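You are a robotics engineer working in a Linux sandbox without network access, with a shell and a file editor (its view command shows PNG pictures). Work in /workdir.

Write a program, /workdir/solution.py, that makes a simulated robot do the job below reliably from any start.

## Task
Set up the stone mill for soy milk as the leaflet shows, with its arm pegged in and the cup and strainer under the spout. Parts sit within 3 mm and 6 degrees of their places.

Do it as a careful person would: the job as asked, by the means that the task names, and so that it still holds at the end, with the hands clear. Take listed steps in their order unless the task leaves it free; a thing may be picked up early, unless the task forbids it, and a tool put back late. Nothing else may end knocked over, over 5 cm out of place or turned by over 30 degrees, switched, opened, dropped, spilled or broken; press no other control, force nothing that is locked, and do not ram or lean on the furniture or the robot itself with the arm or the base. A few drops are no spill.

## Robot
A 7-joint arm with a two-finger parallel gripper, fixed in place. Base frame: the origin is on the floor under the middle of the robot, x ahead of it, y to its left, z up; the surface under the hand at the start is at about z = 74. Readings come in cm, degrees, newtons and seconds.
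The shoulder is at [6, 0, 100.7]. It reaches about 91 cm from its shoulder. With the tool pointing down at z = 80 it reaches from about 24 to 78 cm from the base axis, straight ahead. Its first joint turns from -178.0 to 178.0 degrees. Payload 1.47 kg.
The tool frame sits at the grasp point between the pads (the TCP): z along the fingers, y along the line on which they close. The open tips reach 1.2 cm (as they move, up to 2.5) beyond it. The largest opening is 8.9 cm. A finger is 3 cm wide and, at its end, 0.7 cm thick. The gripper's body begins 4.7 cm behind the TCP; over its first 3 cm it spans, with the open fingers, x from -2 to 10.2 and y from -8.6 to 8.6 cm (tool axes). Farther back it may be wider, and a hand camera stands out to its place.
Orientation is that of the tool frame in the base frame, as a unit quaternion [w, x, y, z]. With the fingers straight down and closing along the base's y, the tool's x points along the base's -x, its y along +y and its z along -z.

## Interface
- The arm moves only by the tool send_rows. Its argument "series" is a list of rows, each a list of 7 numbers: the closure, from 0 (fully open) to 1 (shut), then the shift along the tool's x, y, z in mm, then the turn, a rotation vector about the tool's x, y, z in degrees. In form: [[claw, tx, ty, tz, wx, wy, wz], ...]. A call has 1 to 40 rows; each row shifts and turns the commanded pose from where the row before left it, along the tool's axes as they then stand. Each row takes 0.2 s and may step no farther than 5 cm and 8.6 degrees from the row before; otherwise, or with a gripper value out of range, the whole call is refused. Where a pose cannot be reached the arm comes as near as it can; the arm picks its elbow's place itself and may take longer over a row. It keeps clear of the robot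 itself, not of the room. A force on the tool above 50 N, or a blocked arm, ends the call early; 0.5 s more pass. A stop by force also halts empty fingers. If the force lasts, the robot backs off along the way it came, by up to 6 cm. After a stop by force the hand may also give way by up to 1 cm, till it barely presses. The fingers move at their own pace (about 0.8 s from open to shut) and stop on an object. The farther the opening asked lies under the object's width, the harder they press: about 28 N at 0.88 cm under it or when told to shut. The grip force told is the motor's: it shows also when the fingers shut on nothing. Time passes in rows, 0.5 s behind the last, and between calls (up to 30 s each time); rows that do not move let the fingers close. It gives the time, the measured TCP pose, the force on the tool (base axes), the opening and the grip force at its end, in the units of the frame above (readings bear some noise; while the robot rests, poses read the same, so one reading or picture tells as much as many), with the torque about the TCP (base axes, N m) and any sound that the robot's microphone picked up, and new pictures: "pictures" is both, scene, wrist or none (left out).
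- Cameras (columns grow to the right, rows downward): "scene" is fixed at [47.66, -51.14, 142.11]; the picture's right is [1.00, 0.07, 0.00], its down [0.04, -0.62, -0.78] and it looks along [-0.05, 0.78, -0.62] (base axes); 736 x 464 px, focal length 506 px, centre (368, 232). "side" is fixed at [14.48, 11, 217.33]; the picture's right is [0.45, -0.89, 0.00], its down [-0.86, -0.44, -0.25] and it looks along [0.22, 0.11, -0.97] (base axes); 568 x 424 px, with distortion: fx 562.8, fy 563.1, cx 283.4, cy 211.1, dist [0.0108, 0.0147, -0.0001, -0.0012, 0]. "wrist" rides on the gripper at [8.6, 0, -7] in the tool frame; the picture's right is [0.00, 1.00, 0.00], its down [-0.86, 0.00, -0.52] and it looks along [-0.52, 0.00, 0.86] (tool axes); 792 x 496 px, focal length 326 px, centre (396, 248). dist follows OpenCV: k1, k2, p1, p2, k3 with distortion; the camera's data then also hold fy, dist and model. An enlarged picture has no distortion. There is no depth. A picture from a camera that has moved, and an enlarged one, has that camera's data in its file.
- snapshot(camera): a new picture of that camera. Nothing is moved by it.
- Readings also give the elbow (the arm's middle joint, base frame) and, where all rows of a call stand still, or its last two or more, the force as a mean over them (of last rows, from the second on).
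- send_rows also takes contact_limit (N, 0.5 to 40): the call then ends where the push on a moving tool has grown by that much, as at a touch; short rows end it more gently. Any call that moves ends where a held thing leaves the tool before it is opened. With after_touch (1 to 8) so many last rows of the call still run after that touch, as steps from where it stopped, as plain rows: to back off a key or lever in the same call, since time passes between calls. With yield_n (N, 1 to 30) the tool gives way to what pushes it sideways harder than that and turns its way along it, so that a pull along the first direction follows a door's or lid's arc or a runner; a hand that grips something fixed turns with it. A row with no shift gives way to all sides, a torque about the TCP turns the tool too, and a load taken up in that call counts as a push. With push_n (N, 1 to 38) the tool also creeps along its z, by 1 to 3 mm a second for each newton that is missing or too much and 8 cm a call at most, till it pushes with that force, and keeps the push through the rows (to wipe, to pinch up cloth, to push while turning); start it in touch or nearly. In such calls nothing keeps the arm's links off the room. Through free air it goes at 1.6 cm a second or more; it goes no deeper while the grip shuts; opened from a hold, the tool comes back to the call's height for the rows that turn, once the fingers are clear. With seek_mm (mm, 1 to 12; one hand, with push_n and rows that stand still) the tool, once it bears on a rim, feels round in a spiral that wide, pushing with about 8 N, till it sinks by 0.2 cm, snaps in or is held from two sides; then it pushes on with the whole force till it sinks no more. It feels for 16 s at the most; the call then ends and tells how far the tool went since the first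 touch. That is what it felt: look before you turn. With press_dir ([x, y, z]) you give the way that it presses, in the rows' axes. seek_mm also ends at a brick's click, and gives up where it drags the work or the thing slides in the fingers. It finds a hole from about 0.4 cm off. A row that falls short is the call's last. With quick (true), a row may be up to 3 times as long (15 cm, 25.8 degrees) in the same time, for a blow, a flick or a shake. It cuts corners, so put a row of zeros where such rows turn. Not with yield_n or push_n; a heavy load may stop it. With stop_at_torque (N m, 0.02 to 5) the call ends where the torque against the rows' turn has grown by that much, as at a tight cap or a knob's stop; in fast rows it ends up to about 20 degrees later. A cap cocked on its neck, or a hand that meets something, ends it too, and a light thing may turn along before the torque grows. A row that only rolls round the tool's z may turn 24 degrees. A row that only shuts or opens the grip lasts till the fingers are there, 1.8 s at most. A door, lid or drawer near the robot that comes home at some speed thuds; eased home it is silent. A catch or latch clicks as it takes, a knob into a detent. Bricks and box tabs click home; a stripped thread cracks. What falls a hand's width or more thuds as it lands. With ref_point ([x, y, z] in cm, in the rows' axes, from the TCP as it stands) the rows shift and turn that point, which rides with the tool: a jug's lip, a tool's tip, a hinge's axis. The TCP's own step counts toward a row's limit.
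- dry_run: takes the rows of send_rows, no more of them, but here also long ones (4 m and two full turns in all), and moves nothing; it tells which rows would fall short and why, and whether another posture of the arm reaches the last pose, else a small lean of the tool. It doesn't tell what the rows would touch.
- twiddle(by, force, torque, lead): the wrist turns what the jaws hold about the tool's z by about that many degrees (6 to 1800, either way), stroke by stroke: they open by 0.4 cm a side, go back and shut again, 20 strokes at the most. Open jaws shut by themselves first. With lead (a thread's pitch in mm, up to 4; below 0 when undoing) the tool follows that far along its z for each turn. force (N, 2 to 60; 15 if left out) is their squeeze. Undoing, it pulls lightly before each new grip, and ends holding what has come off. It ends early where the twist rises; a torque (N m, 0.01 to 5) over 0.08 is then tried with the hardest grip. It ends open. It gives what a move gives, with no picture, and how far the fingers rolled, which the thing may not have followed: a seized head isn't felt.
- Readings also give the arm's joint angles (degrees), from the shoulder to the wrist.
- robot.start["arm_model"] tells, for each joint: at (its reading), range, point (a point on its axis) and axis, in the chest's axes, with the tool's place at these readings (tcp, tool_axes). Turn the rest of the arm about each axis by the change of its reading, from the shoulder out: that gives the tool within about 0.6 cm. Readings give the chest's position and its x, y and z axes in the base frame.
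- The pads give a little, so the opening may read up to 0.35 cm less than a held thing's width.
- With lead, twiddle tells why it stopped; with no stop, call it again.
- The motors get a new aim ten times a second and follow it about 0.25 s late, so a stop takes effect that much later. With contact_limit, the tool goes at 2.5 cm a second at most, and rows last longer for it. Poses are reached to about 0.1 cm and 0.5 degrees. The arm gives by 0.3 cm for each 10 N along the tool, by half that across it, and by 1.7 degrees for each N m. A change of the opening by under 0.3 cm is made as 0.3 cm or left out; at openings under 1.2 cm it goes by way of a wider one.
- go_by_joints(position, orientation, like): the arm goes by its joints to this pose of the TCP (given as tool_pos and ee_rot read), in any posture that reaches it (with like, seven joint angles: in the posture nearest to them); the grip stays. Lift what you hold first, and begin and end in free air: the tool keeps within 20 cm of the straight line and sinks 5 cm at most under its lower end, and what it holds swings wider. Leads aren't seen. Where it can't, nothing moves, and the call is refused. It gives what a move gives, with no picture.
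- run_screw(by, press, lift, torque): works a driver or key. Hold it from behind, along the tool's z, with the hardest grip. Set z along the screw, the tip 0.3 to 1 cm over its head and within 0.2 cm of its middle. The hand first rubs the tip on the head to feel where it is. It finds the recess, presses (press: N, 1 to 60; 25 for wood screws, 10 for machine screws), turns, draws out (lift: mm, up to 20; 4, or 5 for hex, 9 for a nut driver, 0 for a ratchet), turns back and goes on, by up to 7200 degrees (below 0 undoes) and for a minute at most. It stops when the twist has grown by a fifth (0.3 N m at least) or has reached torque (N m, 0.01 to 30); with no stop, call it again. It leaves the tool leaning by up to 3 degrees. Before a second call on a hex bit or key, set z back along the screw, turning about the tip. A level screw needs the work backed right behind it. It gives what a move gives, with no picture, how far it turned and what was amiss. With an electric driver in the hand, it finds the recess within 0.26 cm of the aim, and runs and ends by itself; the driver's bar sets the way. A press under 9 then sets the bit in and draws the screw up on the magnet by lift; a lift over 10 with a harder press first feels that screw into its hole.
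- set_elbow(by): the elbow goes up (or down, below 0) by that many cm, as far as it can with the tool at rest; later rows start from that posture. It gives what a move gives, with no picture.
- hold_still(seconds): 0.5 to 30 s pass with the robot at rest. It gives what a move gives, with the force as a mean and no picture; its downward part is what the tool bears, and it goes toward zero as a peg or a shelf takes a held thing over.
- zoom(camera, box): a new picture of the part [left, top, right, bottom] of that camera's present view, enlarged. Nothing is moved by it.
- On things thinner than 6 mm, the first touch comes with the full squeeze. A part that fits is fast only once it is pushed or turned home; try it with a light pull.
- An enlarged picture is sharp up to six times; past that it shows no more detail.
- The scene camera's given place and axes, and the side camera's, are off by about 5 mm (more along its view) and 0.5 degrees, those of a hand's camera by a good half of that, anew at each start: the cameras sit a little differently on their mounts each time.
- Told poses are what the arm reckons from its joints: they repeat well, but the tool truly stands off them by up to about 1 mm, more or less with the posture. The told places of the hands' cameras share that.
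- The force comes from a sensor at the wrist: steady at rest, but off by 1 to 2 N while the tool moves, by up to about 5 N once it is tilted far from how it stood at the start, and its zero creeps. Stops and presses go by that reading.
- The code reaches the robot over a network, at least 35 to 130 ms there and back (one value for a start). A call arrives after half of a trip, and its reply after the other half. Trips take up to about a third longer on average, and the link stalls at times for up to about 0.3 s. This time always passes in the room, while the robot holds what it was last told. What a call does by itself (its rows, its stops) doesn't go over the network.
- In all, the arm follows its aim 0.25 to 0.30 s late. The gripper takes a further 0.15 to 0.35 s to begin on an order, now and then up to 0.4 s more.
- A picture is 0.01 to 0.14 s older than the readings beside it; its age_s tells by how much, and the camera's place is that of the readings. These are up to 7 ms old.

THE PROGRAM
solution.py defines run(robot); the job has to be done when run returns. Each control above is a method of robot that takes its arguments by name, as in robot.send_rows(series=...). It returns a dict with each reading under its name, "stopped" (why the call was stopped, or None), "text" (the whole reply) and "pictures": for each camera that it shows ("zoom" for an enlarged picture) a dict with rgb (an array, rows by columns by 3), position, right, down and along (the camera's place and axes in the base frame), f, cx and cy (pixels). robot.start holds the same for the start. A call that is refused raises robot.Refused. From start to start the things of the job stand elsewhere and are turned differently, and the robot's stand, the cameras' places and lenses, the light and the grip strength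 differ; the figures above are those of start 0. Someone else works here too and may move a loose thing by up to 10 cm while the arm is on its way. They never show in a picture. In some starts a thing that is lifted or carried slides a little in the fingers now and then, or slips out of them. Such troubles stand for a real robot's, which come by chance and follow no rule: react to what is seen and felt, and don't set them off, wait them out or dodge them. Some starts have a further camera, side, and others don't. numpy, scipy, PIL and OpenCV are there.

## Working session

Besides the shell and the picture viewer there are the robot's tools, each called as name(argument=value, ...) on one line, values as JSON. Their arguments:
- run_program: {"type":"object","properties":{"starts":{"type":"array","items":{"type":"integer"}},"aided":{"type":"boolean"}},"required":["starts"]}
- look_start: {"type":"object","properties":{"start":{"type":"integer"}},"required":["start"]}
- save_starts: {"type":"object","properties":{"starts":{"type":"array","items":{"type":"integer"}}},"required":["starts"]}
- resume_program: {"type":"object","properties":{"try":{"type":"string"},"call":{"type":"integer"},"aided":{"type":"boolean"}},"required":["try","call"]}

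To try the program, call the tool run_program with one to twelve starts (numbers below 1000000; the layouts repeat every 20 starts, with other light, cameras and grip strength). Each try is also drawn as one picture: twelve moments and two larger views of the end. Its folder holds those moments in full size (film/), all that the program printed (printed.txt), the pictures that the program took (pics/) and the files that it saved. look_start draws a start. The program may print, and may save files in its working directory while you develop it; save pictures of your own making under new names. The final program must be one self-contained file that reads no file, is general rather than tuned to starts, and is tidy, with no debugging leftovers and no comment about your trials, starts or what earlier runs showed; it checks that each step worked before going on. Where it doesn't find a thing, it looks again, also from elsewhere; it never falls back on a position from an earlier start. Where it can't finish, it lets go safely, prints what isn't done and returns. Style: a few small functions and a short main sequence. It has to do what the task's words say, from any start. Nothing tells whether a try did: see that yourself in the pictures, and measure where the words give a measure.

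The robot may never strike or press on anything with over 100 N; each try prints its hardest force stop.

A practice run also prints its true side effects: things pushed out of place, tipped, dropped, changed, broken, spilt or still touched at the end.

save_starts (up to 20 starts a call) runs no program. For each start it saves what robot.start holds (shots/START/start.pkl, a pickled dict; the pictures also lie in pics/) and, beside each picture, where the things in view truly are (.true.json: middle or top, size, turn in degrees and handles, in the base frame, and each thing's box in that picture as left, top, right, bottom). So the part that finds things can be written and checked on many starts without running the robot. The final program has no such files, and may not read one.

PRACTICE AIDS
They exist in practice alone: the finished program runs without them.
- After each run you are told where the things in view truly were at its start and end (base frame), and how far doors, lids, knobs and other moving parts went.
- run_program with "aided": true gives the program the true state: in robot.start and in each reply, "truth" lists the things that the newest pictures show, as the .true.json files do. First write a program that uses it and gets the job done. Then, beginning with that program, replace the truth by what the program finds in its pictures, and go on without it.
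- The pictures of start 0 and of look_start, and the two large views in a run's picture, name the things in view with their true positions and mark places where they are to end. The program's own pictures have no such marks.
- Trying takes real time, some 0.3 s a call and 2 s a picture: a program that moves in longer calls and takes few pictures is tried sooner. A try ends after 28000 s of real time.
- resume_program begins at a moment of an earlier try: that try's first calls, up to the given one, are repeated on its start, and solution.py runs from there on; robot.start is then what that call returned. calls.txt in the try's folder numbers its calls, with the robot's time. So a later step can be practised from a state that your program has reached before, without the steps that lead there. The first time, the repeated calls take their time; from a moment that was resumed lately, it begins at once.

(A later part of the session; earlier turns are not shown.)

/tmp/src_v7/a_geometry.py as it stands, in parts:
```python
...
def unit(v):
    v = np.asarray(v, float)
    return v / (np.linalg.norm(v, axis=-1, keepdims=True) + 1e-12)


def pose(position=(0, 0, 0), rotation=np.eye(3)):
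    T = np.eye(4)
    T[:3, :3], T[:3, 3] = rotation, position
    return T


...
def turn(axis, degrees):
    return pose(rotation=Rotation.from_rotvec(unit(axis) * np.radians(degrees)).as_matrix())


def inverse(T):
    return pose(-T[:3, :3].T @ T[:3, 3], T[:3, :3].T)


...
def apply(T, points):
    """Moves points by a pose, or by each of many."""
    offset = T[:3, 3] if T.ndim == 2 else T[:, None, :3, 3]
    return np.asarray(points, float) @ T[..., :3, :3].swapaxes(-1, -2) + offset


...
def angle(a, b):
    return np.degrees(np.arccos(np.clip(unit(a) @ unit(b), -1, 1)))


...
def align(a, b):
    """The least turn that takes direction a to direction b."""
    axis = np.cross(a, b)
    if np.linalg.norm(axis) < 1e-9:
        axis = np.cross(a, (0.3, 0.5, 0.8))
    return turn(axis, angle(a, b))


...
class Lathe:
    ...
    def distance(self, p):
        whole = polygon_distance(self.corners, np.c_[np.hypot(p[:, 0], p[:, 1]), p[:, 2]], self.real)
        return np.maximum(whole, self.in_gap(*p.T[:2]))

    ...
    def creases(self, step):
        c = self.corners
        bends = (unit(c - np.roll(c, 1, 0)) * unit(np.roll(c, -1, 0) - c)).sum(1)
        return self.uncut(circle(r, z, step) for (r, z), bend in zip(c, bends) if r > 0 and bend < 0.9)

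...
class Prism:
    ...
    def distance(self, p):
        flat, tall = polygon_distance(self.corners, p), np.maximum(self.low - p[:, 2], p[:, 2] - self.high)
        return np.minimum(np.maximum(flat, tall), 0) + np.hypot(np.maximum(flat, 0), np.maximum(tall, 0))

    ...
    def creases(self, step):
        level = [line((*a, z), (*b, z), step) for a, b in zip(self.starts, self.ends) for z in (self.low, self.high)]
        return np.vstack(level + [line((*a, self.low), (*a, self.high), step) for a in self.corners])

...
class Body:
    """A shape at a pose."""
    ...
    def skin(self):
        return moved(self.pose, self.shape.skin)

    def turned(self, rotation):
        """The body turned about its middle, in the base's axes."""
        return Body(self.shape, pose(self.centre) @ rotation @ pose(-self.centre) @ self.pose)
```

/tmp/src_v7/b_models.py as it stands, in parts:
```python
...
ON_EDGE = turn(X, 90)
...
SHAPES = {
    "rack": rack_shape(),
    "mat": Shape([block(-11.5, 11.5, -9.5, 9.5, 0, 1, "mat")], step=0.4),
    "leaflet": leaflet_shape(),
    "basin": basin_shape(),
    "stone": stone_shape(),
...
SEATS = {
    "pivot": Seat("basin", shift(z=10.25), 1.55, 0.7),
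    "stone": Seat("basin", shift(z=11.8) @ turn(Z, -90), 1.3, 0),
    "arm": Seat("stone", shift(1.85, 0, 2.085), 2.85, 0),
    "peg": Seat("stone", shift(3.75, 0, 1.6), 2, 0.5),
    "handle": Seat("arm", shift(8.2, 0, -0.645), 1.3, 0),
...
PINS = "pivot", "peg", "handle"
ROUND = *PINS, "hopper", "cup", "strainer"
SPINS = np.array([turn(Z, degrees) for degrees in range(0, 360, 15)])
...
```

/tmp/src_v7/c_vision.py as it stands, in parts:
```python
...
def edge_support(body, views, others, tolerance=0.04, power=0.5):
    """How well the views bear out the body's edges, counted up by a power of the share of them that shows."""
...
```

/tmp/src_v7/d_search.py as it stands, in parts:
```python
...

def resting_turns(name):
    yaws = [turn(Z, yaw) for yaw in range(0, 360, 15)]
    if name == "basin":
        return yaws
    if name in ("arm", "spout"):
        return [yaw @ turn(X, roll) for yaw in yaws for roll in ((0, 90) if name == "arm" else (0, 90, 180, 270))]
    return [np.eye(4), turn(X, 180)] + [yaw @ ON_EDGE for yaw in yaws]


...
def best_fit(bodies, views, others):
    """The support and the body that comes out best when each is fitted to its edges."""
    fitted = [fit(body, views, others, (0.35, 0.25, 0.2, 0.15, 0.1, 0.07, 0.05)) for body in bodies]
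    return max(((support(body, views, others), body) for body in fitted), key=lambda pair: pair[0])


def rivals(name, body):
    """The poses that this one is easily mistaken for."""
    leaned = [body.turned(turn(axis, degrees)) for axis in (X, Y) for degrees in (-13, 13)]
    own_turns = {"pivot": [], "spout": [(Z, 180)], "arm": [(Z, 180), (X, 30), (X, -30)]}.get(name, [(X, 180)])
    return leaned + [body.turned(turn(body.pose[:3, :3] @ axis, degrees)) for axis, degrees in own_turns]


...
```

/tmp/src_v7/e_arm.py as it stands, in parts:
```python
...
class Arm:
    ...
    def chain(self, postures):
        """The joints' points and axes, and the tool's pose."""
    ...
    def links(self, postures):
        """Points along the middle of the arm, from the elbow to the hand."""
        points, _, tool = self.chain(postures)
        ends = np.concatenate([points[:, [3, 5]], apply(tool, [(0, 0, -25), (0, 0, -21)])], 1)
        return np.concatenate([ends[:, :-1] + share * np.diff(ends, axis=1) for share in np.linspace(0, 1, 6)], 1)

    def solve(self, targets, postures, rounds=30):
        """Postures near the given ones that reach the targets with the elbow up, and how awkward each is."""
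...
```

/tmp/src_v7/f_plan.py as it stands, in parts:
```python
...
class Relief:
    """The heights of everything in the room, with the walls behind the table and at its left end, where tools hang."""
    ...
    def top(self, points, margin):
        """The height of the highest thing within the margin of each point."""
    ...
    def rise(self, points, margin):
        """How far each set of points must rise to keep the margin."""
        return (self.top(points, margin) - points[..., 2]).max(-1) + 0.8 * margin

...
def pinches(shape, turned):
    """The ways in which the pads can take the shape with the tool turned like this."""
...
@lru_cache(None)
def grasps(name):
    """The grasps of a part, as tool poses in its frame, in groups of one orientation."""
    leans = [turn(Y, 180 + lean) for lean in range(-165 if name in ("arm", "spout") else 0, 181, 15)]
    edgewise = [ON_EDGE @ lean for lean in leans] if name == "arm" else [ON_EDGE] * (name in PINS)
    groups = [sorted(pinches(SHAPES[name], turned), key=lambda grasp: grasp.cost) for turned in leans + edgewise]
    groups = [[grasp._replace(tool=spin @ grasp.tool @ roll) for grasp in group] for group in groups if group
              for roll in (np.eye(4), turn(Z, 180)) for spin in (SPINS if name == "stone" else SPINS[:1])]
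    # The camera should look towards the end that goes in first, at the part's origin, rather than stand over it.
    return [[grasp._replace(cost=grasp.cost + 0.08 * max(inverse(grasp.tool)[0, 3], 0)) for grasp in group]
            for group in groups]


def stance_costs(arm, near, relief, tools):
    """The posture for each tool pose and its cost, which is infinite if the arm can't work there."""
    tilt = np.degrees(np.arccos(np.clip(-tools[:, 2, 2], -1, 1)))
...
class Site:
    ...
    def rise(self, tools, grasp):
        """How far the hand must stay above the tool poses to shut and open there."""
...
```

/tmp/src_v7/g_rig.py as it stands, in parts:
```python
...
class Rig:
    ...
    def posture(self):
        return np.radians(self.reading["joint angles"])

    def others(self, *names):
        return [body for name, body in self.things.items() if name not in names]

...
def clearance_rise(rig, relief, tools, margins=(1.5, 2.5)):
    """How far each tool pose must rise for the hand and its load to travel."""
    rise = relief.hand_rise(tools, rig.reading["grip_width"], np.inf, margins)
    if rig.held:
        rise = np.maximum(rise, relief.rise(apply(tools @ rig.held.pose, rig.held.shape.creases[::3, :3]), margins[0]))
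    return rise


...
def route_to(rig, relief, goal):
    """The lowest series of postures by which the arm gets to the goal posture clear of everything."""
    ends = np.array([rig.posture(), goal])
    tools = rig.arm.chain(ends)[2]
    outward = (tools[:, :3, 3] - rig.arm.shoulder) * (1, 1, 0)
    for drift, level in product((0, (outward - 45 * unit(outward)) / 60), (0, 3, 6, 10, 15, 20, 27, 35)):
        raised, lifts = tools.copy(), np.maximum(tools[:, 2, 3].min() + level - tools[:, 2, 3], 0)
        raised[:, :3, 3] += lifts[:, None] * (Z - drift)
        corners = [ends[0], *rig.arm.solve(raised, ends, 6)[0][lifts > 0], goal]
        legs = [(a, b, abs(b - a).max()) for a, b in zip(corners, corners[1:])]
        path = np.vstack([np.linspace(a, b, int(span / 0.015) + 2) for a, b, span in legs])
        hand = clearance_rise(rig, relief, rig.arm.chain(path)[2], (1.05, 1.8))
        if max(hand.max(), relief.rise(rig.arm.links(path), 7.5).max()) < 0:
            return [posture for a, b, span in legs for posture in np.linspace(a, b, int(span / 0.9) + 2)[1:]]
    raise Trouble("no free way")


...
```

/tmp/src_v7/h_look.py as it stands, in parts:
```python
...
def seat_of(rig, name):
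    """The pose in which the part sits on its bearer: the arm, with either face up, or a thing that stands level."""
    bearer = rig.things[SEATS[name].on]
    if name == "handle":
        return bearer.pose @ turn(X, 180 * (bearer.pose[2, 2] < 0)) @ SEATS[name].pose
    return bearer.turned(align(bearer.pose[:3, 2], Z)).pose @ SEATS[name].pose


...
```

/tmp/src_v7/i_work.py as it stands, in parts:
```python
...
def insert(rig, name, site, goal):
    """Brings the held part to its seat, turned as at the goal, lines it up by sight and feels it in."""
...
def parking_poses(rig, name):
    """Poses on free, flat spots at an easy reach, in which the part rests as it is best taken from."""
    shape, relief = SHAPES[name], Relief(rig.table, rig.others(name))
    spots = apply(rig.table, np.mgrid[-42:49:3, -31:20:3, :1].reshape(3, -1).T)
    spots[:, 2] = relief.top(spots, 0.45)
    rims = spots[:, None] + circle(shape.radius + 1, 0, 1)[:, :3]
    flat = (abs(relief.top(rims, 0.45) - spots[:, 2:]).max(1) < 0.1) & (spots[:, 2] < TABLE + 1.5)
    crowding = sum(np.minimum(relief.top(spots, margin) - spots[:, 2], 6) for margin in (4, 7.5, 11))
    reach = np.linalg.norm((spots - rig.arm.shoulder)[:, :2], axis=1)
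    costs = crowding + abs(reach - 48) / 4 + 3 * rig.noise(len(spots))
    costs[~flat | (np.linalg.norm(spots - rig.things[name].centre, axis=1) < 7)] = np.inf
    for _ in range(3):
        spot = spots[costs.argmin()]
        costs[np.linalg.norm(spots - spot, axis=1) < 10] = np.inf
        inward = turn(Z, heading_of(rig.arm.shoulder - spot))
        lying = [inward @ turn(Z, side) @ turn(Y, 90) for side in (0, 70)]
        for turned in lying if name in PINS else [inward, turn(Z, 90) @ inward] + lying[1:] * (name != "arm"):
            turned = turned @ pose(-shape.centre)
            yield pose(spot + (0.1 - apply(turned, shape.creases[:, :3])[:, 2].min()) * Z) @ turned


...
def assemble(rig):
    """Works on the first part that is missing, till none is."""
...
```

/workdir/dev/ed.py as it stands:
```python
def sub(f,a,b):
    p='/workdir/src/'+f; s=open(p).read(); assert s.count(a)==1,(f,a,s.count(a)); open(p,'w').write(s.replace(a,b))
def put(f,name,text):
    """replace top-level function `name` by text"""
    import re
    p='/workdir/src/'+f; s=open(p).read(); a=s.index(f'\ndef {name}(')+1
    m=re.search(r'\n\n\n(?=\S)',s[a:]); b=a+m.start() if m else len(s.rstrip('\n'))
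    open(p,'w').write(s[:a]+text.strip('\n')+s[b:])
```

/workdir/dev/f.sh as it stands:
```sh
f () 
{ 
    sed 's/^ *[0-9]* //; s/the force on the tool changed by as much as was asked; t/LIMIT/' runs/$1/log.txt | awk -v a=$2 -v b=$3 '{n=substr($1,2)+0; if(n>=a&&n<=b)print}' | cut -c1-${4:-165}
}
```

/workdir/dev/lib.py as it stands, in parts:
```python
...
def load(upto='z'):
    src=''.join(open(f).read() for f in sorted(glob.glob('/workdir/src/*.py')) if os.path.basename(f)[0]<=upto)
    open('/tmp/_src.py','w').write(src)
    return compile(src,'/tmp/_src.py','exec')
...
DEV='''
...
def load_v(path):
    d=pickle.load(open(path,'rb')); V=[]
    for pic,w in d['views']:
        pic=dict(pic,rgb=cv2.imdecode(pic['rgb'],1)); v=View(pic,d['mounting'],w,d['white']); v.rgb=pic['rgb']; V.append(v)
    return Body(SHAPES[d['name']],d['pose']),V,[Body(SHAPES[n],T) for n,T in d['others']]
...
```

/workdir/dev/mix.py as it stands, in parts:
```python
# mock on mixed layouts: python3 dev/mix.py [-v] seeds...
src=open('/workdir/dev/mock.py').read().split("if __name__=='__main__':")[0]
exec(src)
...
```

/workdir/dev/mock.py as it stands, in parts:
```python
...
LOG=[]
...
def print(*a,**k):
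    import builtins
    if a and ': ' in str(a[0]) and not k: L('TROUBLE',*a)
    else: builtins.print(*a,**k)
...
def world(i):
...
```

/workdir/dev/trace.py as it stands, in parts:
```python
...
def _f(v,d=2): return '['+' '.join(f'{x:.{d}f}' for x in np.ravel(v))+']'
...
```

View /tmp/m.png

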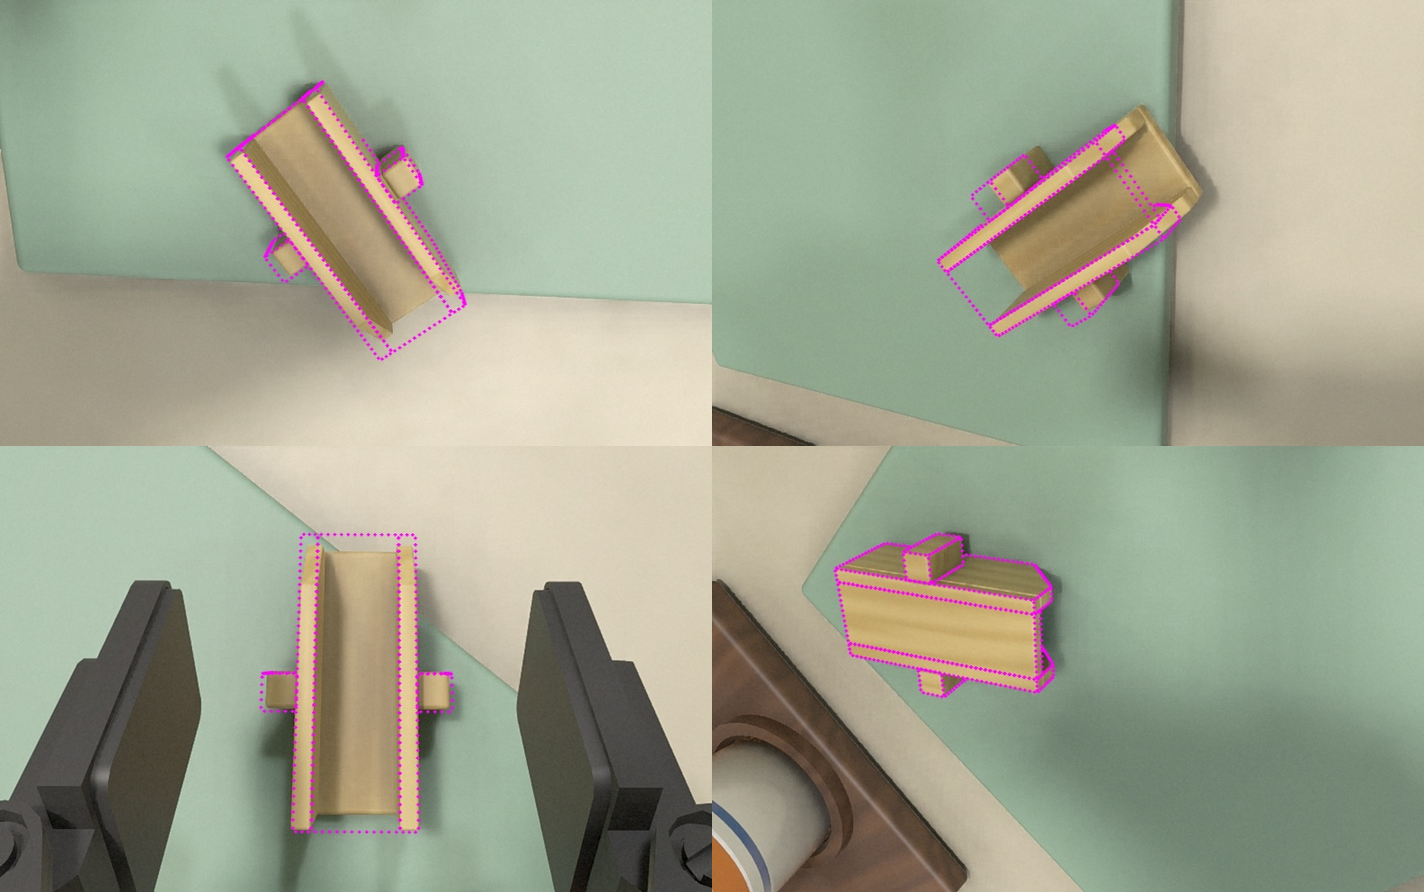

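```bash
cd /workdir && cat > /tmp/t.py <<'E'
import sys; sys.path.insert(0,'/workdir/dev')
from lib import *
exec(load('z')); exec(DEV)
for f in sorted(glob.glob('runs/023_start696/v*_spout.pkl')):
    b,V,O=load_v(f)
    if len(V)<2: continue
    out=[]
    for ax,d in (Z,0),(Z,180),(X,180),(Y,180):
        s,r=best_fit([b.turned(turn(b.pose[:3,:3]@ax,d))],V,O)
        out.append(f'{s:.2f} (e {edge_support(r,V,O):.2f} e0 {edge_support(r,V,O,power=0):.2f} tilt {angle(r.pose[:3,2],Z):.0f})')
    print(f[-16:],*out)
E
python3 /tmp/t.py; . dev/f.sh; f 023_start696 470 620 170 | grep -v "glide\|swing off\|grip " | head -90
```

```text
6/v433_spout.pkl 1.27 (e 0.61 e0 0.64 tilt 177) 1.28 (e 0.62 e0 0.64 tilt 177) 1.62 (e 0.76 e0 0.80 tilt 0) 1.33 (e 0.58 e0 0.62 tilt 0)
6/v467_spout.pkl 1.39 (e 0.53 e0 0.57 tilt 179) 1.14 (e 0.39 e0 0.42 tilt 179) 1.03 (e 0.35 e0 0.39 tilt 0) 0.92 (e 0.30 e0 0.33 tilt 0)
6/v474_spout.pkl 1.41 (e 0.54 e0 0.57 tilt 180) 1.15 (e 0.40 e0 0.42 tilt 180) 1.10 (e 0.36 e0 0.38 tilt 3) 0.91 (e 0.32 e0 0.35 tilt 2)
6/v507_spout.pkl 1.49 (e 0.67 e0 0.71 tilt 90) 1.26 (e 0.52 e0 0.55 tilt 90) 0.94 (e 0.53 e0 0.55 tilt 90) 0.90 (e 0.49 e0 0.50 tilt 90)
6/v534_spout.pkl 1.15 (e 0.45 e0 0.55 tilt 179) 0.96 (e 0.35 e0 0.42 tilt 178) 0.80 (e 0.31 e0 0.39 tilt 2) 0.67 (e 0.28 e0 0.35 tilt 4)
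6/v541_spout.pkl 1.43 (e 0.53 e0 0.56 tilt 180) 1.18 (e 0.39 e0 0.42 tilt 180) 1.12 (e 0.37 e0 0.40 tilt 0) 1.04 (e 0.34 e0 0.38 tilt 0)
6/v574_spout.pkl 1.50 (e 0.65 e0 0.68 tilt 90) 1.27 (e 0.49 e0 0.51 tilt 90) 0.92 (e 0.50 e0 0.54 tilt 90) 0.83 (e 0.46 e0 0.50 tilt 90)
6/v606_spout.pkl 1.59 (e 0.72 e0 0.80 tilt 90) 1.33 (e 0.56 e0 0.62 tilt 90) 1.22 (e 0.47 e0 0.61 tilt 90) 1.10 (e 0.40 e0 0.49 tilt 89)
c474 find spout 1.41 [66.4 20.1 76.2]
c474 seen spout True col 0.94 edge 0.57 [66.37 20.12 76.18] tilt 179.7 yaw -94.7 | truth[66.5 20.2 76.2] 180 -95.0
c474 plan spout 2 30.00
c474 plan spout 1 0.97 g 0.68 w 2.6 gap 0.8 tilt 0 beta 180 at [2.39 0.00 -0.35]
c474 park spout
c474  plan spout 2 30.00
c474  plan spout 2 30.00
c474  plan spout 2 30.00
c474  plan spout 2 30.00
c474  plan spout 2 30.00
c474  plan spout 2 30.00
c474  plan spout 2 30.00
c474  plan spout 2 30.00
c474  plan spout 2 3.76 g 0.78 w 4.1 gap 0.8 tilt 30 beta 150 at [-0.43 0.00 -0.59]
c474  plan spout 2 30.00
c474  take_hold spout
c479   seen spout True col 0.93 edge 0.61 [66.43 20.10 76.19] tilt 179.7 yaw -94.7 | truth[66.5 20.2 76.2] 180 -95.0
c483  set_down
c493   seen spout True col 0.88 edge 0.61 [29.84 52.15 80.16] tilt 89.8 yaw -75.1 | truth[30.0 52.3 80.2] 90 96.0
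c493   held moved [-0.8 0.1 -0.6] [-0.2 0.1 0.1] w 4.07
c495   ! send_rows contact_limit | wrist_force: [0.4, -0.6, 0.9] | stopped in row 20: LIMIT |
c507 seen spout True col 0.85 edge 0.71 [29.96 52.26 78.08] tilt 90.0 yaw -140.7 | truth[30.1 52.4 78.1] 90 136.0
c507 plan spout 2 30.00
c507 plan spout 1 1.03 g 0.69 w 4.1 gap 0.8 tilt 15 beta 105 at [-0.89 0.00 0.42]
c507 park spout
c507  plan spout 2 30.00
c507  plan spout 2 30.00
c507  plan spout 2 1.37 g 0.74 w 2.6 gap 0.8 tilt 0 beta 90 at [-3.10 0.00 1.45]
c507  plan spout 2 30.00
c507  plan spout 2 30.00
c507  plan spout 2 30.00
c507  plan spout 2 1.69 g 0.74 w 2.6 gap 0.8 tilt 0 beta 90 at [-3.10 0.00 1.45]
c507  plan spout 2 30.00
c507  plan spout 2 30.00
c507  plan spout 2 30.00
c507  plan spout 2 1.45 g 0.74 w 2.6 gap 0.8 tilt 0 beta 90 at [-3.10 0.00 1.45]
c507  plan spout 2 30.00
c507  take_hold spout
c511   seen spout True col 0.93 edge 0.87 [29.95 52.27 78.09] tilt 90.1 yaw -161.8 | truth[30.1 52.4 78.1] 90 136.0
c515  set_down
c522   seen spout True col 0.93 edge 0.81 [61.67 11.66 80.17] tilt 90.6 yaw 85.9 | truth[61.8 11.7 80.2] 90 61.0
c522   held moved [0.0 0.2 0.3] [0.0 -0.7 0.0] w 2.58
c524   ! send_rows contact_limit | wrist_force: [0.2, -0.3, 0.7] | stopped in row 20: LIMIT |
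c534 find spout 1.15 [61.2 7.5 76.2]
c534 seen spout True col 0.91 edge 0.55 [61.17 7.52 76.23] tilt 179.3 yaw 82.9 | truth[61.3 7.6 76.2] 180 83.0
c541 find spout 1.43 [61.2 7.6 76.2]
c541 seen spout True col 0.94 edge 0.56 [61.19 7.56 76.20] tilt 179.9 yaw 83.2 | truth[61.3 7.6 76.2] 180 83.0
c541 plan spout 2 30.00
c541 plan spout 1 1.04 g 0.77 w 4.1 gap 0.8 tilt 0 beta 180 at [-0.34 0.00 -0.24]
c541 park spout
c541  plan spout 2 30.00
c541  plan spout 2 30.00
c541  plan spout 2 30.00
c541  plan spout 2 30.00
c541  plan spout 2 30.00
c541  plan spout 2 3.16 g 0.87 w 4.1 gap 0.8 tilt 45 beta 135 at [-0.23 0.00 -0.68]
c541  plan spout 2 30.00
c541  plan spout 2 30.00
c541  plan spout 2 30.00
c541  plan spout 2 3.08 g 0.78 w 4.1 gap 0.8 tilt 30 beta 150 at [-0.43 0.00 -0.59]
c541  plan spout 2 30.00
c541  take_hold spout
c546   seen spout True col 0.94 edge 0.61 [61.21 7.56 76.22] tilt 179.9 yaw 83.2 | truth[61.3 7.6 76.2] 180 83.0
c550  set_down
c558   seen spout True col 0.88 edge 0.63 [29.79 52.19 80.20] tilt 90.7 yaw 151.5 | truth[29.9 52.3 80.3] 91 129.0
c558   held moved [-0.6 0.1 -0.4] [-0.3 -0.1 0.0] w 4.07
c560   ! send_rows contact_limit | wrist_force: [0.7, -0.7, 1.4] | stopped in row 21: LIMIT |
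c574 seen spout True col 0.90 edge 0.68 [30.06 52.22 78.03] tilt 90.1 yaw -179.7 | truth[30.2 52.4 78.1] 90 135.0
c574 plan spout 2 30.00
c574 plan spout 1 1.18 g 0.74 w 2.6 gap 0.8 tilt 0 beta 90 at [-3.10 0.00 1.45]
c574 park spout
c574  plan spout 2 30.00
c574  plan spout 2 30.00
c574  plan spout 2 2.13 g 0.74 w 2.6 gap 0.8 tilt 0 beta 90 at [-3.10 0.00 1.45]
c574  plan spout 2 30.00
c574  plan spout 2 30.00
c574  plan spout 2 30.00
c574  plan spout 2 1.95 g 0.74 w 2.6 gap 0.8 tilt 0 beta 90 at [-3.10 0.00 1.45]
c574  plan spout 2 30.00
c574  plan spout 2 30.00
c574  plan spout 2 30.00
c574  plan spout 2 1.82 g 0.82 w 4.1 gap 0.8 tilt 0 beta 90 at [-1.08 0.00 0.56]
c574  plan spout 2 30.00
c574  take_hold spout
c580   seen spout True col 0.87 edge 0.63 [30.07 52.24 78.04] tilt 90.1 yaw -173.8 | truth[30.2 52.4 78.1] 90 135.0
c584  set_down
c589   seen spout True col 0.89 edge 0.56 [21.50 52.18 80.25] tilt 90.0 yaw 167.5 | truth[21.6 52.3 80.3] 90 114.0
c589   held moved [-0.1 0.1 -1.0] [0.3 0.1 0.0] w 4.07
c591   ! send_rows contact_limit | wrist_force: [0.8, -0.1, 0.7] | stopped in row 20: LIMIT |
c606 seen spout True col 0.92 edge 0.80 [21.39 52.18 78.02] tilt 90.4 yaw 154.6 | truth[21.6 52.3 78.1] 90 143.0
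```

```bash
cd /workdir && python3 - <<'E'
import sys; sys.path.insert(0,'dev')
from ed import *
sub('d_search.py','''    own_turns = {"pivot": [], "spout": [(Z, 180)], "arm": [(Z, 180), (X, 30), (X, -30)]}.get(name, [(X, 180)])
    return leaned + [body.turned(turn(body.pose[:3, :3] @ axis, degrees)) for axis, degrees in own_turns]''',
'''    own_turns = {"pivot": [], "spout": [(X, 180), (Y, 180), (Z, 180)], "arm": [(Z, 180), (X, 30), (X, -30)]}
    return leaned + [body.turned(turn(body.pose[:3, :3] @ axis, degrees))
                     for axis, degrees in own_turns.get(name, [(X, 180)])]''')
E
cat > dev/rest.py <<'E'
# mock of righting a fallen part: python3 dev/rest.py [-v] name seeds...
src=open('/workdir/dev/mix.py').read().split("for i in map(int,args):")[0]
exec(src)
from scipy.spatial import ConvexHull
def mass_centre(shape):
    g=np.random.default_rng(0).uniform(-1,1,(200000,3))*shape.radius+shape.centre
    return g[shape.distance(g)<0].mean(0)
def stable(name):
    sh=SHAPES[name]; P=sh.creases[:,:3]; c=mass_centre(sh); H=ConvexHull(P); out=[]
    D=unit(np.random.default_rng(0).normal(size=(400,3))); cnt=Counter(); rep={}
    h=lambda d:((P-c)@d.T).max(0)
    for d in D:
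        for s in np.geomspace(.12,.001,40):
            n=unit(d+s*np.vstack([np.zeros(3),unit(np.random.normal(size=(24,3)))])); d=n[h(n).argmin()]
        k=(round(angle(d,-Z)/6)*6,) if name in ROUND+('stone',) else tuple(np.round(d*4)/4+0)
        cnt[k]+=1; rep[k]=d
    return [(n/400,rep[k]) for k,n in cnt.most_common() if n>3]
if __name__=='__main__':
  name=[a for a in sys.argv[1:] if a in SEATS][0]
  for share,d in stable(name):
    print(name,f'{share:.2f}',_f(d),f'tilt {angle(d,-Z):.0f}')
    for i in map(int,args):
        R=np.random.default_rng(i); rig=world(i%20); LOG.clear()
        for n in SEATS:
            if n==name: break
            rig.things[n]=Body(SHAPES[n],seat_of(rig,n)); rig.mounted.add(n)
        rel=Relief(rig.table,rig.others(name)); sh=SHAPES[name]
        while True:
            p=apply(rig.table,(R.uniform(-40,40),R.uniform(-32,5),0)); T=turn(Z,R.uniform(0,360))@align(d,-Z)@pose(-sh.centre)
            z=rel.top(p[None],.45)[0]; p[2]=z; T=pose(p-apply(T,sh.creases[:,:3])[:,2].min()*Z)@T
            if z<75.1 and np.ptp(rel.top(Body(sh,T).skin()[:,:3],.45))<.1 and 30<np.linalg.norm((p-rig.arm.shoulder)[:2])<68: break
        rig.things[name]=Body(sh,T); ok=True; t0=time.process_time()
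        missing=lambda rig:[] if name in rig.mounted else [name]
        try: assemble(rig)
        except Trouble: ok=False
        odd=[l[8:] if 'TROUBLE' in l else l[:12] for l in LOG if l[:4] in('TROU','PARK','SHOR')]
        print('   ',i,'ok' if ok else 'FAILED',f'{time.process_time()-t0:.0f}s',len(odd),odd[:5],flush=True)
E
(for n in spout cup peg arm; do timeout 280 python3 dev/rest.py $n 1 2; done > /tmp/r1.txt 2>&1 &) ; for n in hopper strainer handle pivot; do timeout 280 python3 dev/rest.py $n 1 2 3; done; cat /tmp/r1.txt
```

```text
hopper 0.73 [-0.83 -0.47 -0.29] tilt 73
    1 ok 4s 0 []
    2 ok 4s 0 []
    3 ok 4s 0 []
hopper 0.20 [-0.00 0.00 1.00] tilt 180
    1 ok 8s 1 ['PARKED hoppe']
    2 ok 8s 1 ['PARKED hoppe']
    3 ok 8s 1 ['PARKED hoppe']
hopper 0.07 [0.00 -0.00 -1.00] tilt 0
    1 ok 4s 0 []
    2 ok 3s 0 []
    3 ok 3s 0 []
strainer 0.58 [-0.86 -0.32 -0.40] tilt 67
    1 ok 4s 0 []
    2 ok 4s 0 []
    3 FAILED 10s 19 ['no free way', 'no free way', 'no free way', 'no free way', 'no free way']
strainer 0.23 [-0.00 -0.00 1.00] tilt 180
    1 ok 16s 2 ['drag True', 'PARKED strai']
    2 ok 8s 1 ['PARKED strai']
    3 ok 12s 1 ['PARKED strai']
strainer 0.13 [-0.00 -0.00 -1.00] tilt 0
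    1 ok 4s 0 []
    2 ok 4s 0 []
    3 ok 6s 0 []
strainer 0.06 [0.07 -0.05 1.00] tilt 175
    1 ok 16s 2 ['drag True', 'PARKED strai']
    2 ok 9s 1 ['PARKED strai']
    3 ok 11s 1 ['PARKED strai']
handle 0.85 [-0.80 0.60 0.00] tilt 90
    1 ok 5s 0 []
    2 ok 4s 0 []
    3 ok 4s 0 []
handle 0.04 [0.75 -0.64 0.15] tilt 98
    1 ok 4s 0 []
    2 ok 4s 0 []
    3 ok 4s 0 []
handle 0.02 [0.89 0.39 -0.22] tilt 77
    1 ok 4s 0 []
    2 ok 4s 0 []
    3 ok 4s 0 []
handle 0.02 [-0.00 0.00 1.00] tilt 180
    1 ok 8s 1 ['PARKED handl']
    2 ok 9s 1 ['PARKED handl']
    3 ok 8s 2 ['PARKED handl', 'SHORT [58 -2']
handle 0.02 [0.71 0.64 -0.28] tilt 74
    1 ok 4s 0 []
    2 ok 4s 0 []
    3 ok 4s 0 []
handle 0.01 [0.57 0.73 -0.36] tilt 69
    1 ok 4s 0 []
    2 ok 4s 0 []
    3 ok 4s 0 []
handle 0.01 [0.22 0.97 -0.09] tilt 85
    1 ok 4s 0 []
    2 ok 4s 0 []
    3 ok 4s 0 []
handle 0.01 [-0.39 0.88 0.26] tilt 105
    1 ok 4s 0 []
    2 ok 4s 0 []
    3 ok 4s 0 []
pivot 0.86 [-0.79 0.61 -0.00] tilt 90
    1 ok 17s 1 ['PARKED pivot']
    2 ok 5s 0 []
    3 ok 6s 0 []
pivot 0.03 [-0.00 0.00 -1.00] tilt 0
    1 ok 8s 0 []
    2 ok 6s 0 []
    3 ok 8s 0 []
pivot 0.02 [0.91 0.35 -0.22] tilt 77
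    1 ok 5s 0 []
    2 ok 5s 0 []
    3 ok 17s 1 ['PARKED pivot']
pivot 0.02 [-0.00 -0.00 1.00] tilt 180
    1 ok 7s 0 []
    2 ok 6s 0 []
    3 ok 7s 0 []
pivot 0.01 [0.67 0.73 0.10] tilt 96
    1 ok 5s 0 []
    2 ok 6s 0 []
    3 ok 6s 0 []
pivot 0.01 [0.67 -0.72 0.17] tilt 100
    1 ok 5s 0 []
    2 ok 6s 0 []
    3 ok 18s 1 ['PARKED pivot']
pivot 0.01 [0.34 0.94 -0.07] tilt 86
    1 ok 6s 0 []
    2 ok 6s 0 []
    3 ok 6s 0 []
pivot 0.01 [0.56 0.77 -0.31] tilt 72
    1 ok 6s 0 []
    2 ok 5s 0 []
    3 ok 6s 0 []
pivot 0.01 [-0.57 0.78 0.27] tilt 105
    1 ok 5s 0 []
    2 ok 5s 0 []
    3 ok 6s 0 []
spout 0.22 [0.00 -0.00 -1.00] tilt 0
    1 ok 4s 0 []
    2 ok 3s 0 []
spout 0.16 [0.00 -0.00 1.00] tilt 180
    1 FAILED 56s 85 ['drag True', 'drag True', 'drag True', 'drag True', 'drag True']
    2 ok 15s 3 ['PARKED spout', 'PARKED spout', 'SHORT [57 10']
spout 0.07 [0.00 -1.00 -0.00] tilt 90
    1 FAILED 66s 19 ['drag True', 'drag True', 'drag True', 'drag True', 'drag True']
    2 FAILED 72s 19 ['drag True', 'drag True', 'drag True', 'drag True', 'drag True']
spout 0.06 [-0.00 -0.71 0.71] tilt 135
    1 FAILED 46s 19 ['drag True', 'drag True', 'drag True', 'drag True', 'drag True']
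cup 0.68 [-0.81 0.59 -0.08] tilt 85
    1 ok 25s 14 ['no free way', 'PARKED cup', 'no free way', 'PARKED cup', 'no free way']
    2 ok 4s 0 []
cup 0.19 [-0.00 -0.00 -1.00] tilt 0
    1 ok 3s 0 []
    2 ok 3s 0 []
cup 0.13 [0.00 0.00 1.00] tilt 180
    1 ok 7s 1 ['PARKED cup']
    2 ok 9s 1 ['PARKED cup']
peg 0.85 [-0.85 0.53 -0.00] tilt 90
    1 ok 17s 3 ['drag True', 'PARKED peg', 'SHORT [54 13']
    2 ok 4s 0 []
peg 0.03 [0.74 0.67 0.10] tilt 96
    1 ok 4s 0 []
    2 ok 4s 0 []
peg 0.02 [0.92 0.31 -0.23] tilt 77
    1 ok 3s 0 []
    2 ok 4s 0 []
peg 0.02 [0.71 0.65 -0.29] tilt 73
    1 ok 4s 0 []
    2 ok 4s 0 []
peg 0.02 [1.00 -0.00 -0.06] tilt 87
    1 ok 4s 0 []
    2 ok 4s 0 []
peg 0.01 [0.00 0.00 1.00] tilt 180
    1 ok 33s 5 ['no free way', 'PARKED peg', 'no free way', 'PARKED peg', 'PARKED peg']
    2 ok 18s 1 ['PARKED peg']
peg 0.01 [0.69 -0.71 0.16] tilt 99
    1 ok 11s 1 ['PARKED peg']
    2 ok 4s 0 []
```

```bash
cd /workdir && cat > /tmp/t.py <<'E'
import sys
src=open('/workdir/dev/rest.py').read().split("if __name__=='__main__':\n  name")[0]
exec(src)
_rt=route_to
def route_to(rig,relief,goal):
    try: return _rt(rig,relief,goal)
    except Trouble:
        ends = np.array([rig.posture(), goal]); tools = rig.arm.chain(ends)[2]
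        print('ends',_f(np.degrees(ends[0]),0),_f(np.degrees(ends[1]),0),_f(apply(inverse(rig.table),tools[:,:3,3]),0))
        outward = (tools[:, :3, 3] - rig.arm.shoulder) * (1, 1, 0)
        for drift, level in product((0, (outward - 45 * unit(outward)) / 60), (0, 10, 20, 35)):
            raised, lifts = tools.copy(), np.maximum(tools[:, 2, 3].min() + level - tools[:, 2, 3], 0)
            raised[:, :3, 3] += lifts[:, None] * (Z - drift)
            corners = [ends[0], *rig.arm.solve(raised, ends, 6)[0][lifts > 0], goal]
            legs = [(a, b, abs(b - a).max()) for a, b in zip(corners, corners[1:])]
            path = np.vstack([np.linspace(a, b, int(span / 0.015) + 2) for a, b, span in legs])
            hand = clearance_rise(rig, relief, rig.arm.chain(path)[2], (1.05, 1.8)); lk=relief.rise(rig.arm.links(path), 7.5)
            print(level,len(path),f'hand {hand.max():.1f} at {hand.argmax()} links {lk.max():.1f} at {lk.argmax()} ends {lk[0]:.1f} {lk[-1]:.1f}')
        raise SystemExit
name=sys.argv[1]; i=int(sys.argv[2]); d=unit(eval(sys.argv[3]))
R=np.random.default_rng(i); rig=world(i%20); LOG.clear()
for n in SEATS:
    if n==name: break
    rig.things[n]=Body(SHAPES[n],seat_of(rig,n)); rig.mounted.add(n)
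rel=Relief(rig.table,rig.others(name)); sh=SHAPES[name]
while True:
    p=apply(rig.table,(R.uniform(-40,40),R.uniform(-32,5),0)); T=turn(Z,R.uniform(0,360))@align(d,-Z)@pose(-sh.centre)
    z=rel.top(p[None],.45)[0]; p[2]=z; T=pose(p-apply(T,sh.creases[:,:3])[:,2].min()*Z)@T
    if z<75.1 and np.ptp(rel.top(Body(sh,T).skin()[:,:3],.45))<.1 and 30<np.linalg.norm((p-rig.arm.shoulder)[:2])<68: break
rig.things[name]=Body(sh,T); missing=lambda rig:[] if name in rig.mounted else [name]
assemble(rig)
E
python3 /tmp/t.py strainer 3 '(-0.86,-0.32,-0.40)' -v; python3 /tmp/t.py cup 1 '(-0.81,0.59,-0.08)' -v
```

```text
plan strainer 2 4.04 g 1.39 w 5.8 gap 0.8 tilt 66 beta 0 at [-0.22 -0.00 4.48]
take strainer
TROUBLE no free way
ends [-28 27 1 129 -89 65 138] [-26 -42 18 164 14 58 157] [34 -21 6 0 -28 15]
0 122 hand -0.9 at 0 links 0.1 at 0 ends 0.1 -19.7
10 140 hand -0.9 at 0 links 0.1 at 0 ends 0.1 -19.7
20 163 hand -0.9 at 0 links 0.1 at 0 ends 0.1 -19.7
35 203 hand -0.9 at 0 links 0.1 at 0 ends 0.1 -19.7
0 122 hand -0.9 at 0 links 0.1 at 0 ends 0.1 -19.7
10 139 hand -0.9 at 0 links 0.1 at 0 ends 0.1 -19.7
20 164 hand -0.9 at 0 links 0.1 at 0 ends 0.1 -19.7
35 213 hand -0.6 at 209 links 0.1 at 0 ends 0.1 -19.7
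plan cup 2 5.71 g 1.36 w 5.8 gap 0.8 tilt 16 beta 90 at [1.35 -0.00 4.91]
take cup
TROUBLE no free way
ends [-18 36 -1 86 11 71 141] [51 83 -46 175 -140 128 -96] [2 1 11 3 -22 16]
0 278 hand 26.3 at 41 links 28.7 at 140 ends -9.7 -8.0
10 304 hand 20.3 at 116 links 25.8 at 164 ends -9.7 -8.0
20 341 hand 6.8 at 130 links 21.3 at 165 ends -9.7 -8.0
35 369 hand 0.7 at 368 links 4.2 at 247 ends -9.7 -8.0
0 278 hand 26.3 at 41 links 28.7 at 140 ends -9.7 -8.0
10 302 hand 19.1 at 108 links 25.0 at 155 ends -9.7 -8.0
20 335 hand 6.5 at 59 links 19.9 at 158 ends -9.7 -8.0
35 388 hand 0.7 at 387 links 3.5 at 259 ends -9.7 -8.0
```

```bash
cd /workdir && python3 - <<'E'
import sys; sys.path.insert(0,'dev')
from ed import *
sub('f_plan.py','''    edgewise = [ON_EDGE @ lean for lean in leans] if name == "arm" else [ON_EDGE] * (name in PINS)
    groups = [sorted(pinches(SHAPES[name], turned), key=lambda grasp: grasp.cost) for turned in leans + edgewise]''',
'''    crosswise = {"arm": ON_EDGE @ leans, "spout": turn(Z, 90) @ leans}.get(name, [ON_EDGE] * (name in PINS))
    groups = [sorted(pinches(SHAPES[name], turned), key=lambda grasp: grasp.cost) for turned in (*leans, *crosswise)]''')
sub('i_work.py','''        lying = [inward @ turn(Z, side) @ turn(Y, 90) for side in (0, 70)]
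        for turned in lying if name in PINS else [inward, turn(Z, 90) @ inward] + lying[1:] * (name != "arm"):''',
'''        lying = [inward @ turn(Z, side) @ turn(Y, 90) @ turn(Z, 180) for side in (0, 70, -70)]
        for turned in lying if name in PINS else [inward, turn(Z, 90) @ inward] + lying[1:] * (name != "arm"):''')
sub('g_rig.py','''    for drift, level in product((0, (outward - 45 * unit(outward)) / 60), (0, 3, 6, 10, 15, 20, 27, 35)):''',
'''    drifts, levels = (0, (outward - 45 * unit(outward)) / 60), (0, 3, 6, 10, 15, 20, 27, 35)
    for margin, drift, level in product((7.5, 6), drifts, levels):''')
sub('g_rig.py','relief.rise(rig.arm.links(path), 7.5).max()','relief.rise(rig.arm.links(path), margin).max()')
E
python3 dev/rest.py spout; python3 - <<'E'
import sys; sys.path.insert(0,'/workdir/dev')
from lib import *
exec(load('z')); exec(DEV)
for g in grasps('spout')[::2]:
    T=g[0].tool; print(_f(T[:3,1],1),_f(T[:3,2],2),len(g),f'{g[0].cost:.2f}',g[0].width,_f(T[:3,3]))
E
```

```text
spout 0.22 [-0.00 0.00 -1.00] tilt 0
spout 0.17 [0.00 -0.00 1.00] tilt 180
spout 0.07 [-0.09 -1.00 0.00] tilt 90
spout 0.06 [-1.00 0.00 0.00] tilt 90
spout 0.06 [0.00 1.00 -0.00] tilt 90
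spout 0.05 [-0.00 -0.71 0.71] tilt 135
spout 0.05 [0.24 0.97 0.00] tilt 90
spout 0.04 [0.24 -0.97 0.02] tilt 91
spout 0.04 [-0.30 0.95 -0.00] tilt 90
spout 0.03 [0.00 0.71 0.71] tilt 135
spout 0.03 [0.25 0.00 0.97] tilt 166
spout 0.02 [-0.30 -0.95 0.00] tilt 90
spout 0.02 [0.04 -0.16 -0.99] tilt 9
spout 0.02 [-0.10 0.32 -0.94] tilt 20
spout 0.02 [-0.14 0.00 -0.99] tilt 8
spout 0.01 [0.00 -0.28 0.96] tilt 164
[0.0 1.0 0.0] [0.26 0.00 0.97] 275 0.66 2.6 [2.30 0.00 -0.15]
[0.0 1.0 0.0] [0.50 0.00 0.87] 268 0.70 4.1 [-0.52 0.00 0.20]
[0.0 1.0 0.0] [0.71 0.00 0.71] 238 0.69 4.1 [-0.60 0.00 0.29]
[0.0 1.0 0.0] [0.87 0.00 0.50] 215 0.72 4.1 [-0.84 0.00 0.54]
[0.0 1.0 0.0] [0.97 0.00 0.26] 215 0.74 4.1 [-0.89 0.00 0.42]
[0.0 1.0 0.0] [1.00 0.00 0.00] 188 0.85 2.6 [-3.10 0.00 1.45]
[0.0 1.0 0.0] [0.97 0.00 -0.26] 201 0.76 4.1 [-0.70 0.00 1.10]
[0.0 1.0 0.0] [0.87 0.00 -0.50] 208 0.70 4.1 [-0.74 0.00 1.24]
[0.0 1.0 0.0] [0.71 0.00 -0.71] 239 0.68 4.1 [-0.74 0.00 1.42]
[0.0 1.0 0.0] [0.50 0.00 -0.87] 266 0.87 2.6 [1.96 0.00 2.33]
[0.0 1.0 0.0] [0.26 0.00 -0.97] 283 0.80 2.6 [2.04 0.00 2.09]
[0.0 1.0 0.0] [0.00 0.00 -1.00] 198 0.83 2.6 [2.38 0.00 2.16]
[0.0 1.0 0.0] [-0.26 0.00 -0.97] 283 0.83 2.6 [2.87 0.00 1.96]
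[0.0 1.0 0.0] [-0.50 0.00 -0.87] 290 0.80 2.6 [3.13 0.00 1.81]
[0.0 1.0 0.0] [-0.71 0.00 -0.71] 270 0.64 4.1 [0.56 0.00 1.45]
[0.0 1.0 0.0] [-0.87 0.00 -0.50] 234 0.66 4.1 [0.75 0.00 1.46]
[0.0 1.0 0.0] [-0.97 0.00 -0.26] 215 0.61 2.6 [3.20 0.00 1.52]
[0.0 1.0 0.0] [-1.00 0.00 -0.00] 185 0.62 2.6 [3.14 0.00 1.00]
[0.0 1.0 0.0] [-0.97 0.00 0.26] 196 0.63 2.6 [3.37 0.00 0.98]
[0.0 1.0 0.0] [-0.87 0.00 0.50] 201 0.65 4.1 [0.71 0.00 0.41]
[0.0 1.0 0.0] [-0.71 0.00 0.71] 228 0.64 4.1 [0.54 0.00 0.15]
[0.0 1.0 0.0] [-0.50 0.00 0.87] 257 0.65 2.6 [2.86 0.00 0.79]
[0.0 1.0 0.0] [-0.26 0.00 0.97] 282 0.61 2.6 [2.47 0.00 0.50]
[0.0 1.0 0.0] [-0.00 0.00 1.00] 220 0.64 2.6 [2.39 0.00 0.08]
[-1.0 0.0 0.0] [0.00 0.26 0.97] 182 0.56 6.2 [0.34 -0.05 -0.20]
[-1.0 0.0 0.0] [0.00 0.50 0.87] 175 0.55 6.2 [0.34 -0.19 0.07]
[-1.0 0.0 0.0] [0.00 0.71 0.71] 168 0.54 6.2 [0.34 -0.27 -0.06]
[-1.0 0.0 0.0] [0.00 0.87 0.50] 170 0.56 6.2 [0.34 -0.39 -0.04]
[-1.0 0.0 0.0] [0.00 0.97 0.26] 160 0.62 6.2 [0.34 -0.51 0.50]
[-1.0 0.0 0.0] [0.00 1.00 0.00] 143 0.65 6.2 [0.34 -0.46 0.56]
[-1.0 0.0 0.0] [0.00 0.97 -0.26] 149 0.62 6.2 [0.34 -0.41 0.75]
[-1.0 0.0 0.0] [0.00 0.87 -0.50] 151 0.55 6.2 [0.34 -0.60 0.53]
[-1.0 0.0 0.0] [0.00 0.71 -0.71] 141 0.54 6.2 [0.34 -0.47 0.67]
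[-1.0 0.0 0.0] [0.00 0.50 -0.87] 122 0.54 6.2 [0.34 -0.19 0.73]
[-1.0 0.0 0.0] [0.00 0.26 -0.97] 115 0.56 6.2 [0.34 -0.24 0.86]
[-1.0 0.0 0.0] [0.00 0.00 -1.00] 77 0.71 6.2 [0.34 -0.00 1.50]
[-1.0 0.0 0.0] [-0.00 -0.26 -0.97] 115 0.56 6.2 [0.34 0.24 0.86]
[-1.0 0.0 0.0] [-0.00 -0.50 -0.87] 122 0.53 6.2 [0.34 0.19 0.73]
[-1.0 0.0 0.0] [-0.00 -0.71 -0.71] 141 0.53 6.2 [0.34 0.47 0.67]
[-1.0 0.0 0.0] [-0.00 -0.87 -0.50] 151 0.54 6.2 [0.34 0.60 0.53]
[-1.0 0.0 0.0] [-0.00 -0.97 -0.26] 149 0.57 6.2 [0.34 0.41 0.75]
[-1.0 0.0 0.0] [-0.00 -1.00 -0.00] 143 0.61 6.2 [0.34 0.46 0.56]
[-1.0 0.0 0.0] [-0.00 -0.97 0.26] 160 0.57 6.2 [0.34 0.51 0.50]
[-1.0 0.0 0.0] [-0.00 -0.87 0.50] 170 0.55 6.2 [0.34 0.39 -0.04]
[-1.0 0.0 0.0] [-0.00 -0.71 0.71] 168 0.53 6.2 [0.34 0.27 -0.06]
[-1.0 0.0 0.0] [-0.00 -0.50 0.87] 175 0.53 6.2 [0.34 0.19 0.07]
[-1.0 0.0 0.0] [-0.00 -0.26 0.97] 182 0.56 6.2 [0.34 0.05 -0.20]
[-1.0 0.0 0.0] [-0.00 -0.00 1.00] 143 0.60 6.2 [0.34 0.00 -0.12]
```

```bash
cd /workdir && python3 - <<'E'
import sys; sys.path.insert(0,'dev')
from ed import *
put('f_plan.py','grasps','''def grasps(name):
    """The grasps of a part, as tool poses in its frame, in groups of one orientation."""
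    def weighed(grasp):
        # The camera should look towards the end that goes in first, at the part's origin, rather than stand over it.
        # The spout is taken by its ends only to right it.
        by_ends = name == "spout" and grasp.width > 5
        return grasp._replace(cost=grasp.cost + 0.08 * max(inverse(grasp.tool)[0, 3], 0) + 3 * by_ends)

    leans = [turn(Y, 180 + lean) for lean in range(-165 if name in ("arm", "spout") else 0, 181, 15)]
    crosswise = {"arm": ON_EDGE @ leans, "spout": turn(Z, 90) @ leans}.get(name, [ON_EDGE] * (name in PINS))
    groups = [sorted(pinches(SHAPES[name], turned), key=lambda grasp: grasp.cost) for turned in (*leans, *crosswise)]
    return [[weighed(grasp._replace(tool=spin @ grasp.tool @ roll)) for grasp in group] for group in groups if group
            for roll in (np.eye(4), turn(Z, 180)) for spin in (SPINS if name == "stone" else SPINS[:1])]
''')
put('d_search.py','resting_turns','''def resting_turns(name):
    rolls = [turn(X, roll) for roll in (0, 90, 135, 180, 225, 270)]
    lying = {"basin": rolls[:1], "arm": rolls[:2], "spout": rolls + [turn(Y, -90)]}.get(name, [ON_EDGE])
    standing = [np.eye(4), turn(X, 180)] * (name in (*ROUND, "stone"))
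    return standing + [spin @ T for spin in SPINS for T in lying]
''')
E
grep -n -B3 -A16 "^def grasps" src/f_plan.py
sed -i 's/if n>3\]/if n>14]/' dev/rest.py
(timeout 560 python3 dev/rest.py spout 1 2 > /tmp/r1.txt 2>&1 &); timeout 560 python3 dev/rest.py spout 3 4; sleep 5; cat /tmp/r1.txt
```

```text
68-
69-
70-@lru_cache(None)
71:def grasps(name):
72-    """The grasps of a part, as tool poses in its frame, in groups of one orientation."""
73-    def weighed(grasp):
74-        # The camera should look towards the end that goes in first, at the part's origin, rather than stand over it.
75-        # The spout is taken by its ends only to right it.
76-        by_ends = name == "spout" and grasp.width > 5
77-        return grasp._replace(cost=grasp.cost + 0.08 * max(inverse(grasp.tool)[0, 3], 0) + 3 * by_ends)
78-
79-    leans = [turn(Y, 180 + lean) for lean in range(-165 if name in ("arm", "spout") else 0, 181, 15)]
80-    crosswise = {"arm": ON_EDGE @ leans, "spout": turn(Z, 90) @ leans}.get(name, [ON_EDGE] * (name in PINS))
81-    groups = [sorted(pinches(SHAPES[name], turned), key=lambda grasp: grasp.cost) for turned in (*leans, *crosswise)]
82-    return [[weighed(grasp._replace(tool=spin @ grasp.tool @ roll)) for grasp in group] for group in groups if group
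83-            for roll in (np.eye(4), turn(Z, 180)) for spin in (SPINS if name == "stone" else SPINS[:1])]
84-
85-
86-def stance_costs(arm, near, relief, tools):
87-    """The posture for each tool pose and its cost, which is infinite if the arm can't work there."""
spout 0.22 [0.00 -0.00 -1.00] tilt 0
    3 ok 5s 0 []
    4 ok 3s 0 []
spout 0.17 [-0.00 -0.00 1.00] tilt 180
    3 ok 8s 1 ['PARKED spout']
    4 ok 10s 1 ['PARKED spout']
spout 0.07 [-0.00 1.00 0.00] tilt 90
    3 ok 37s 1 ['PARKED spout']
    4 ok 38s 1 ['PARKED spout']
spout 0.07 [-0.04 -1.00 -0.00] tilt 90
    3 ok 36s 1 ['PARKED spout']
    4 ok 14s 1 ['PARKED spout']
spout 0.06 [-1.00 0.00 -0.00] tilt 90
    3 ok 12s 1 ['PARKED spout']
    4 ok 4s 0 []
spout 0.05 [0.00 -0.71 0.71] tilt 135
    3 ok 44s 3 ['drag True', 'PARKED spout', 'PARKED spout']
    4 ok 9s 1 ['PARKED spout']
spout 0.05 [0.24 0.97 -0.00] tilt 90
    3 ok 21s 1 ['PARKED spout']
    4 ok 25s 1 ['PARKED spout']
spout 0.22 [0.00 0.00 -1.00] tilt 0
    1 ok 4s 0 []
    2 ok 3s 0 []
spout 0.17 [0.02 -0.00 1.00] tilt 179
    1 ok 95s 7 ['drag True', 'drag True', 'drag True', 'drag True', 'drag True']
    2 ok 10s 1 ['PARKED spout']
```

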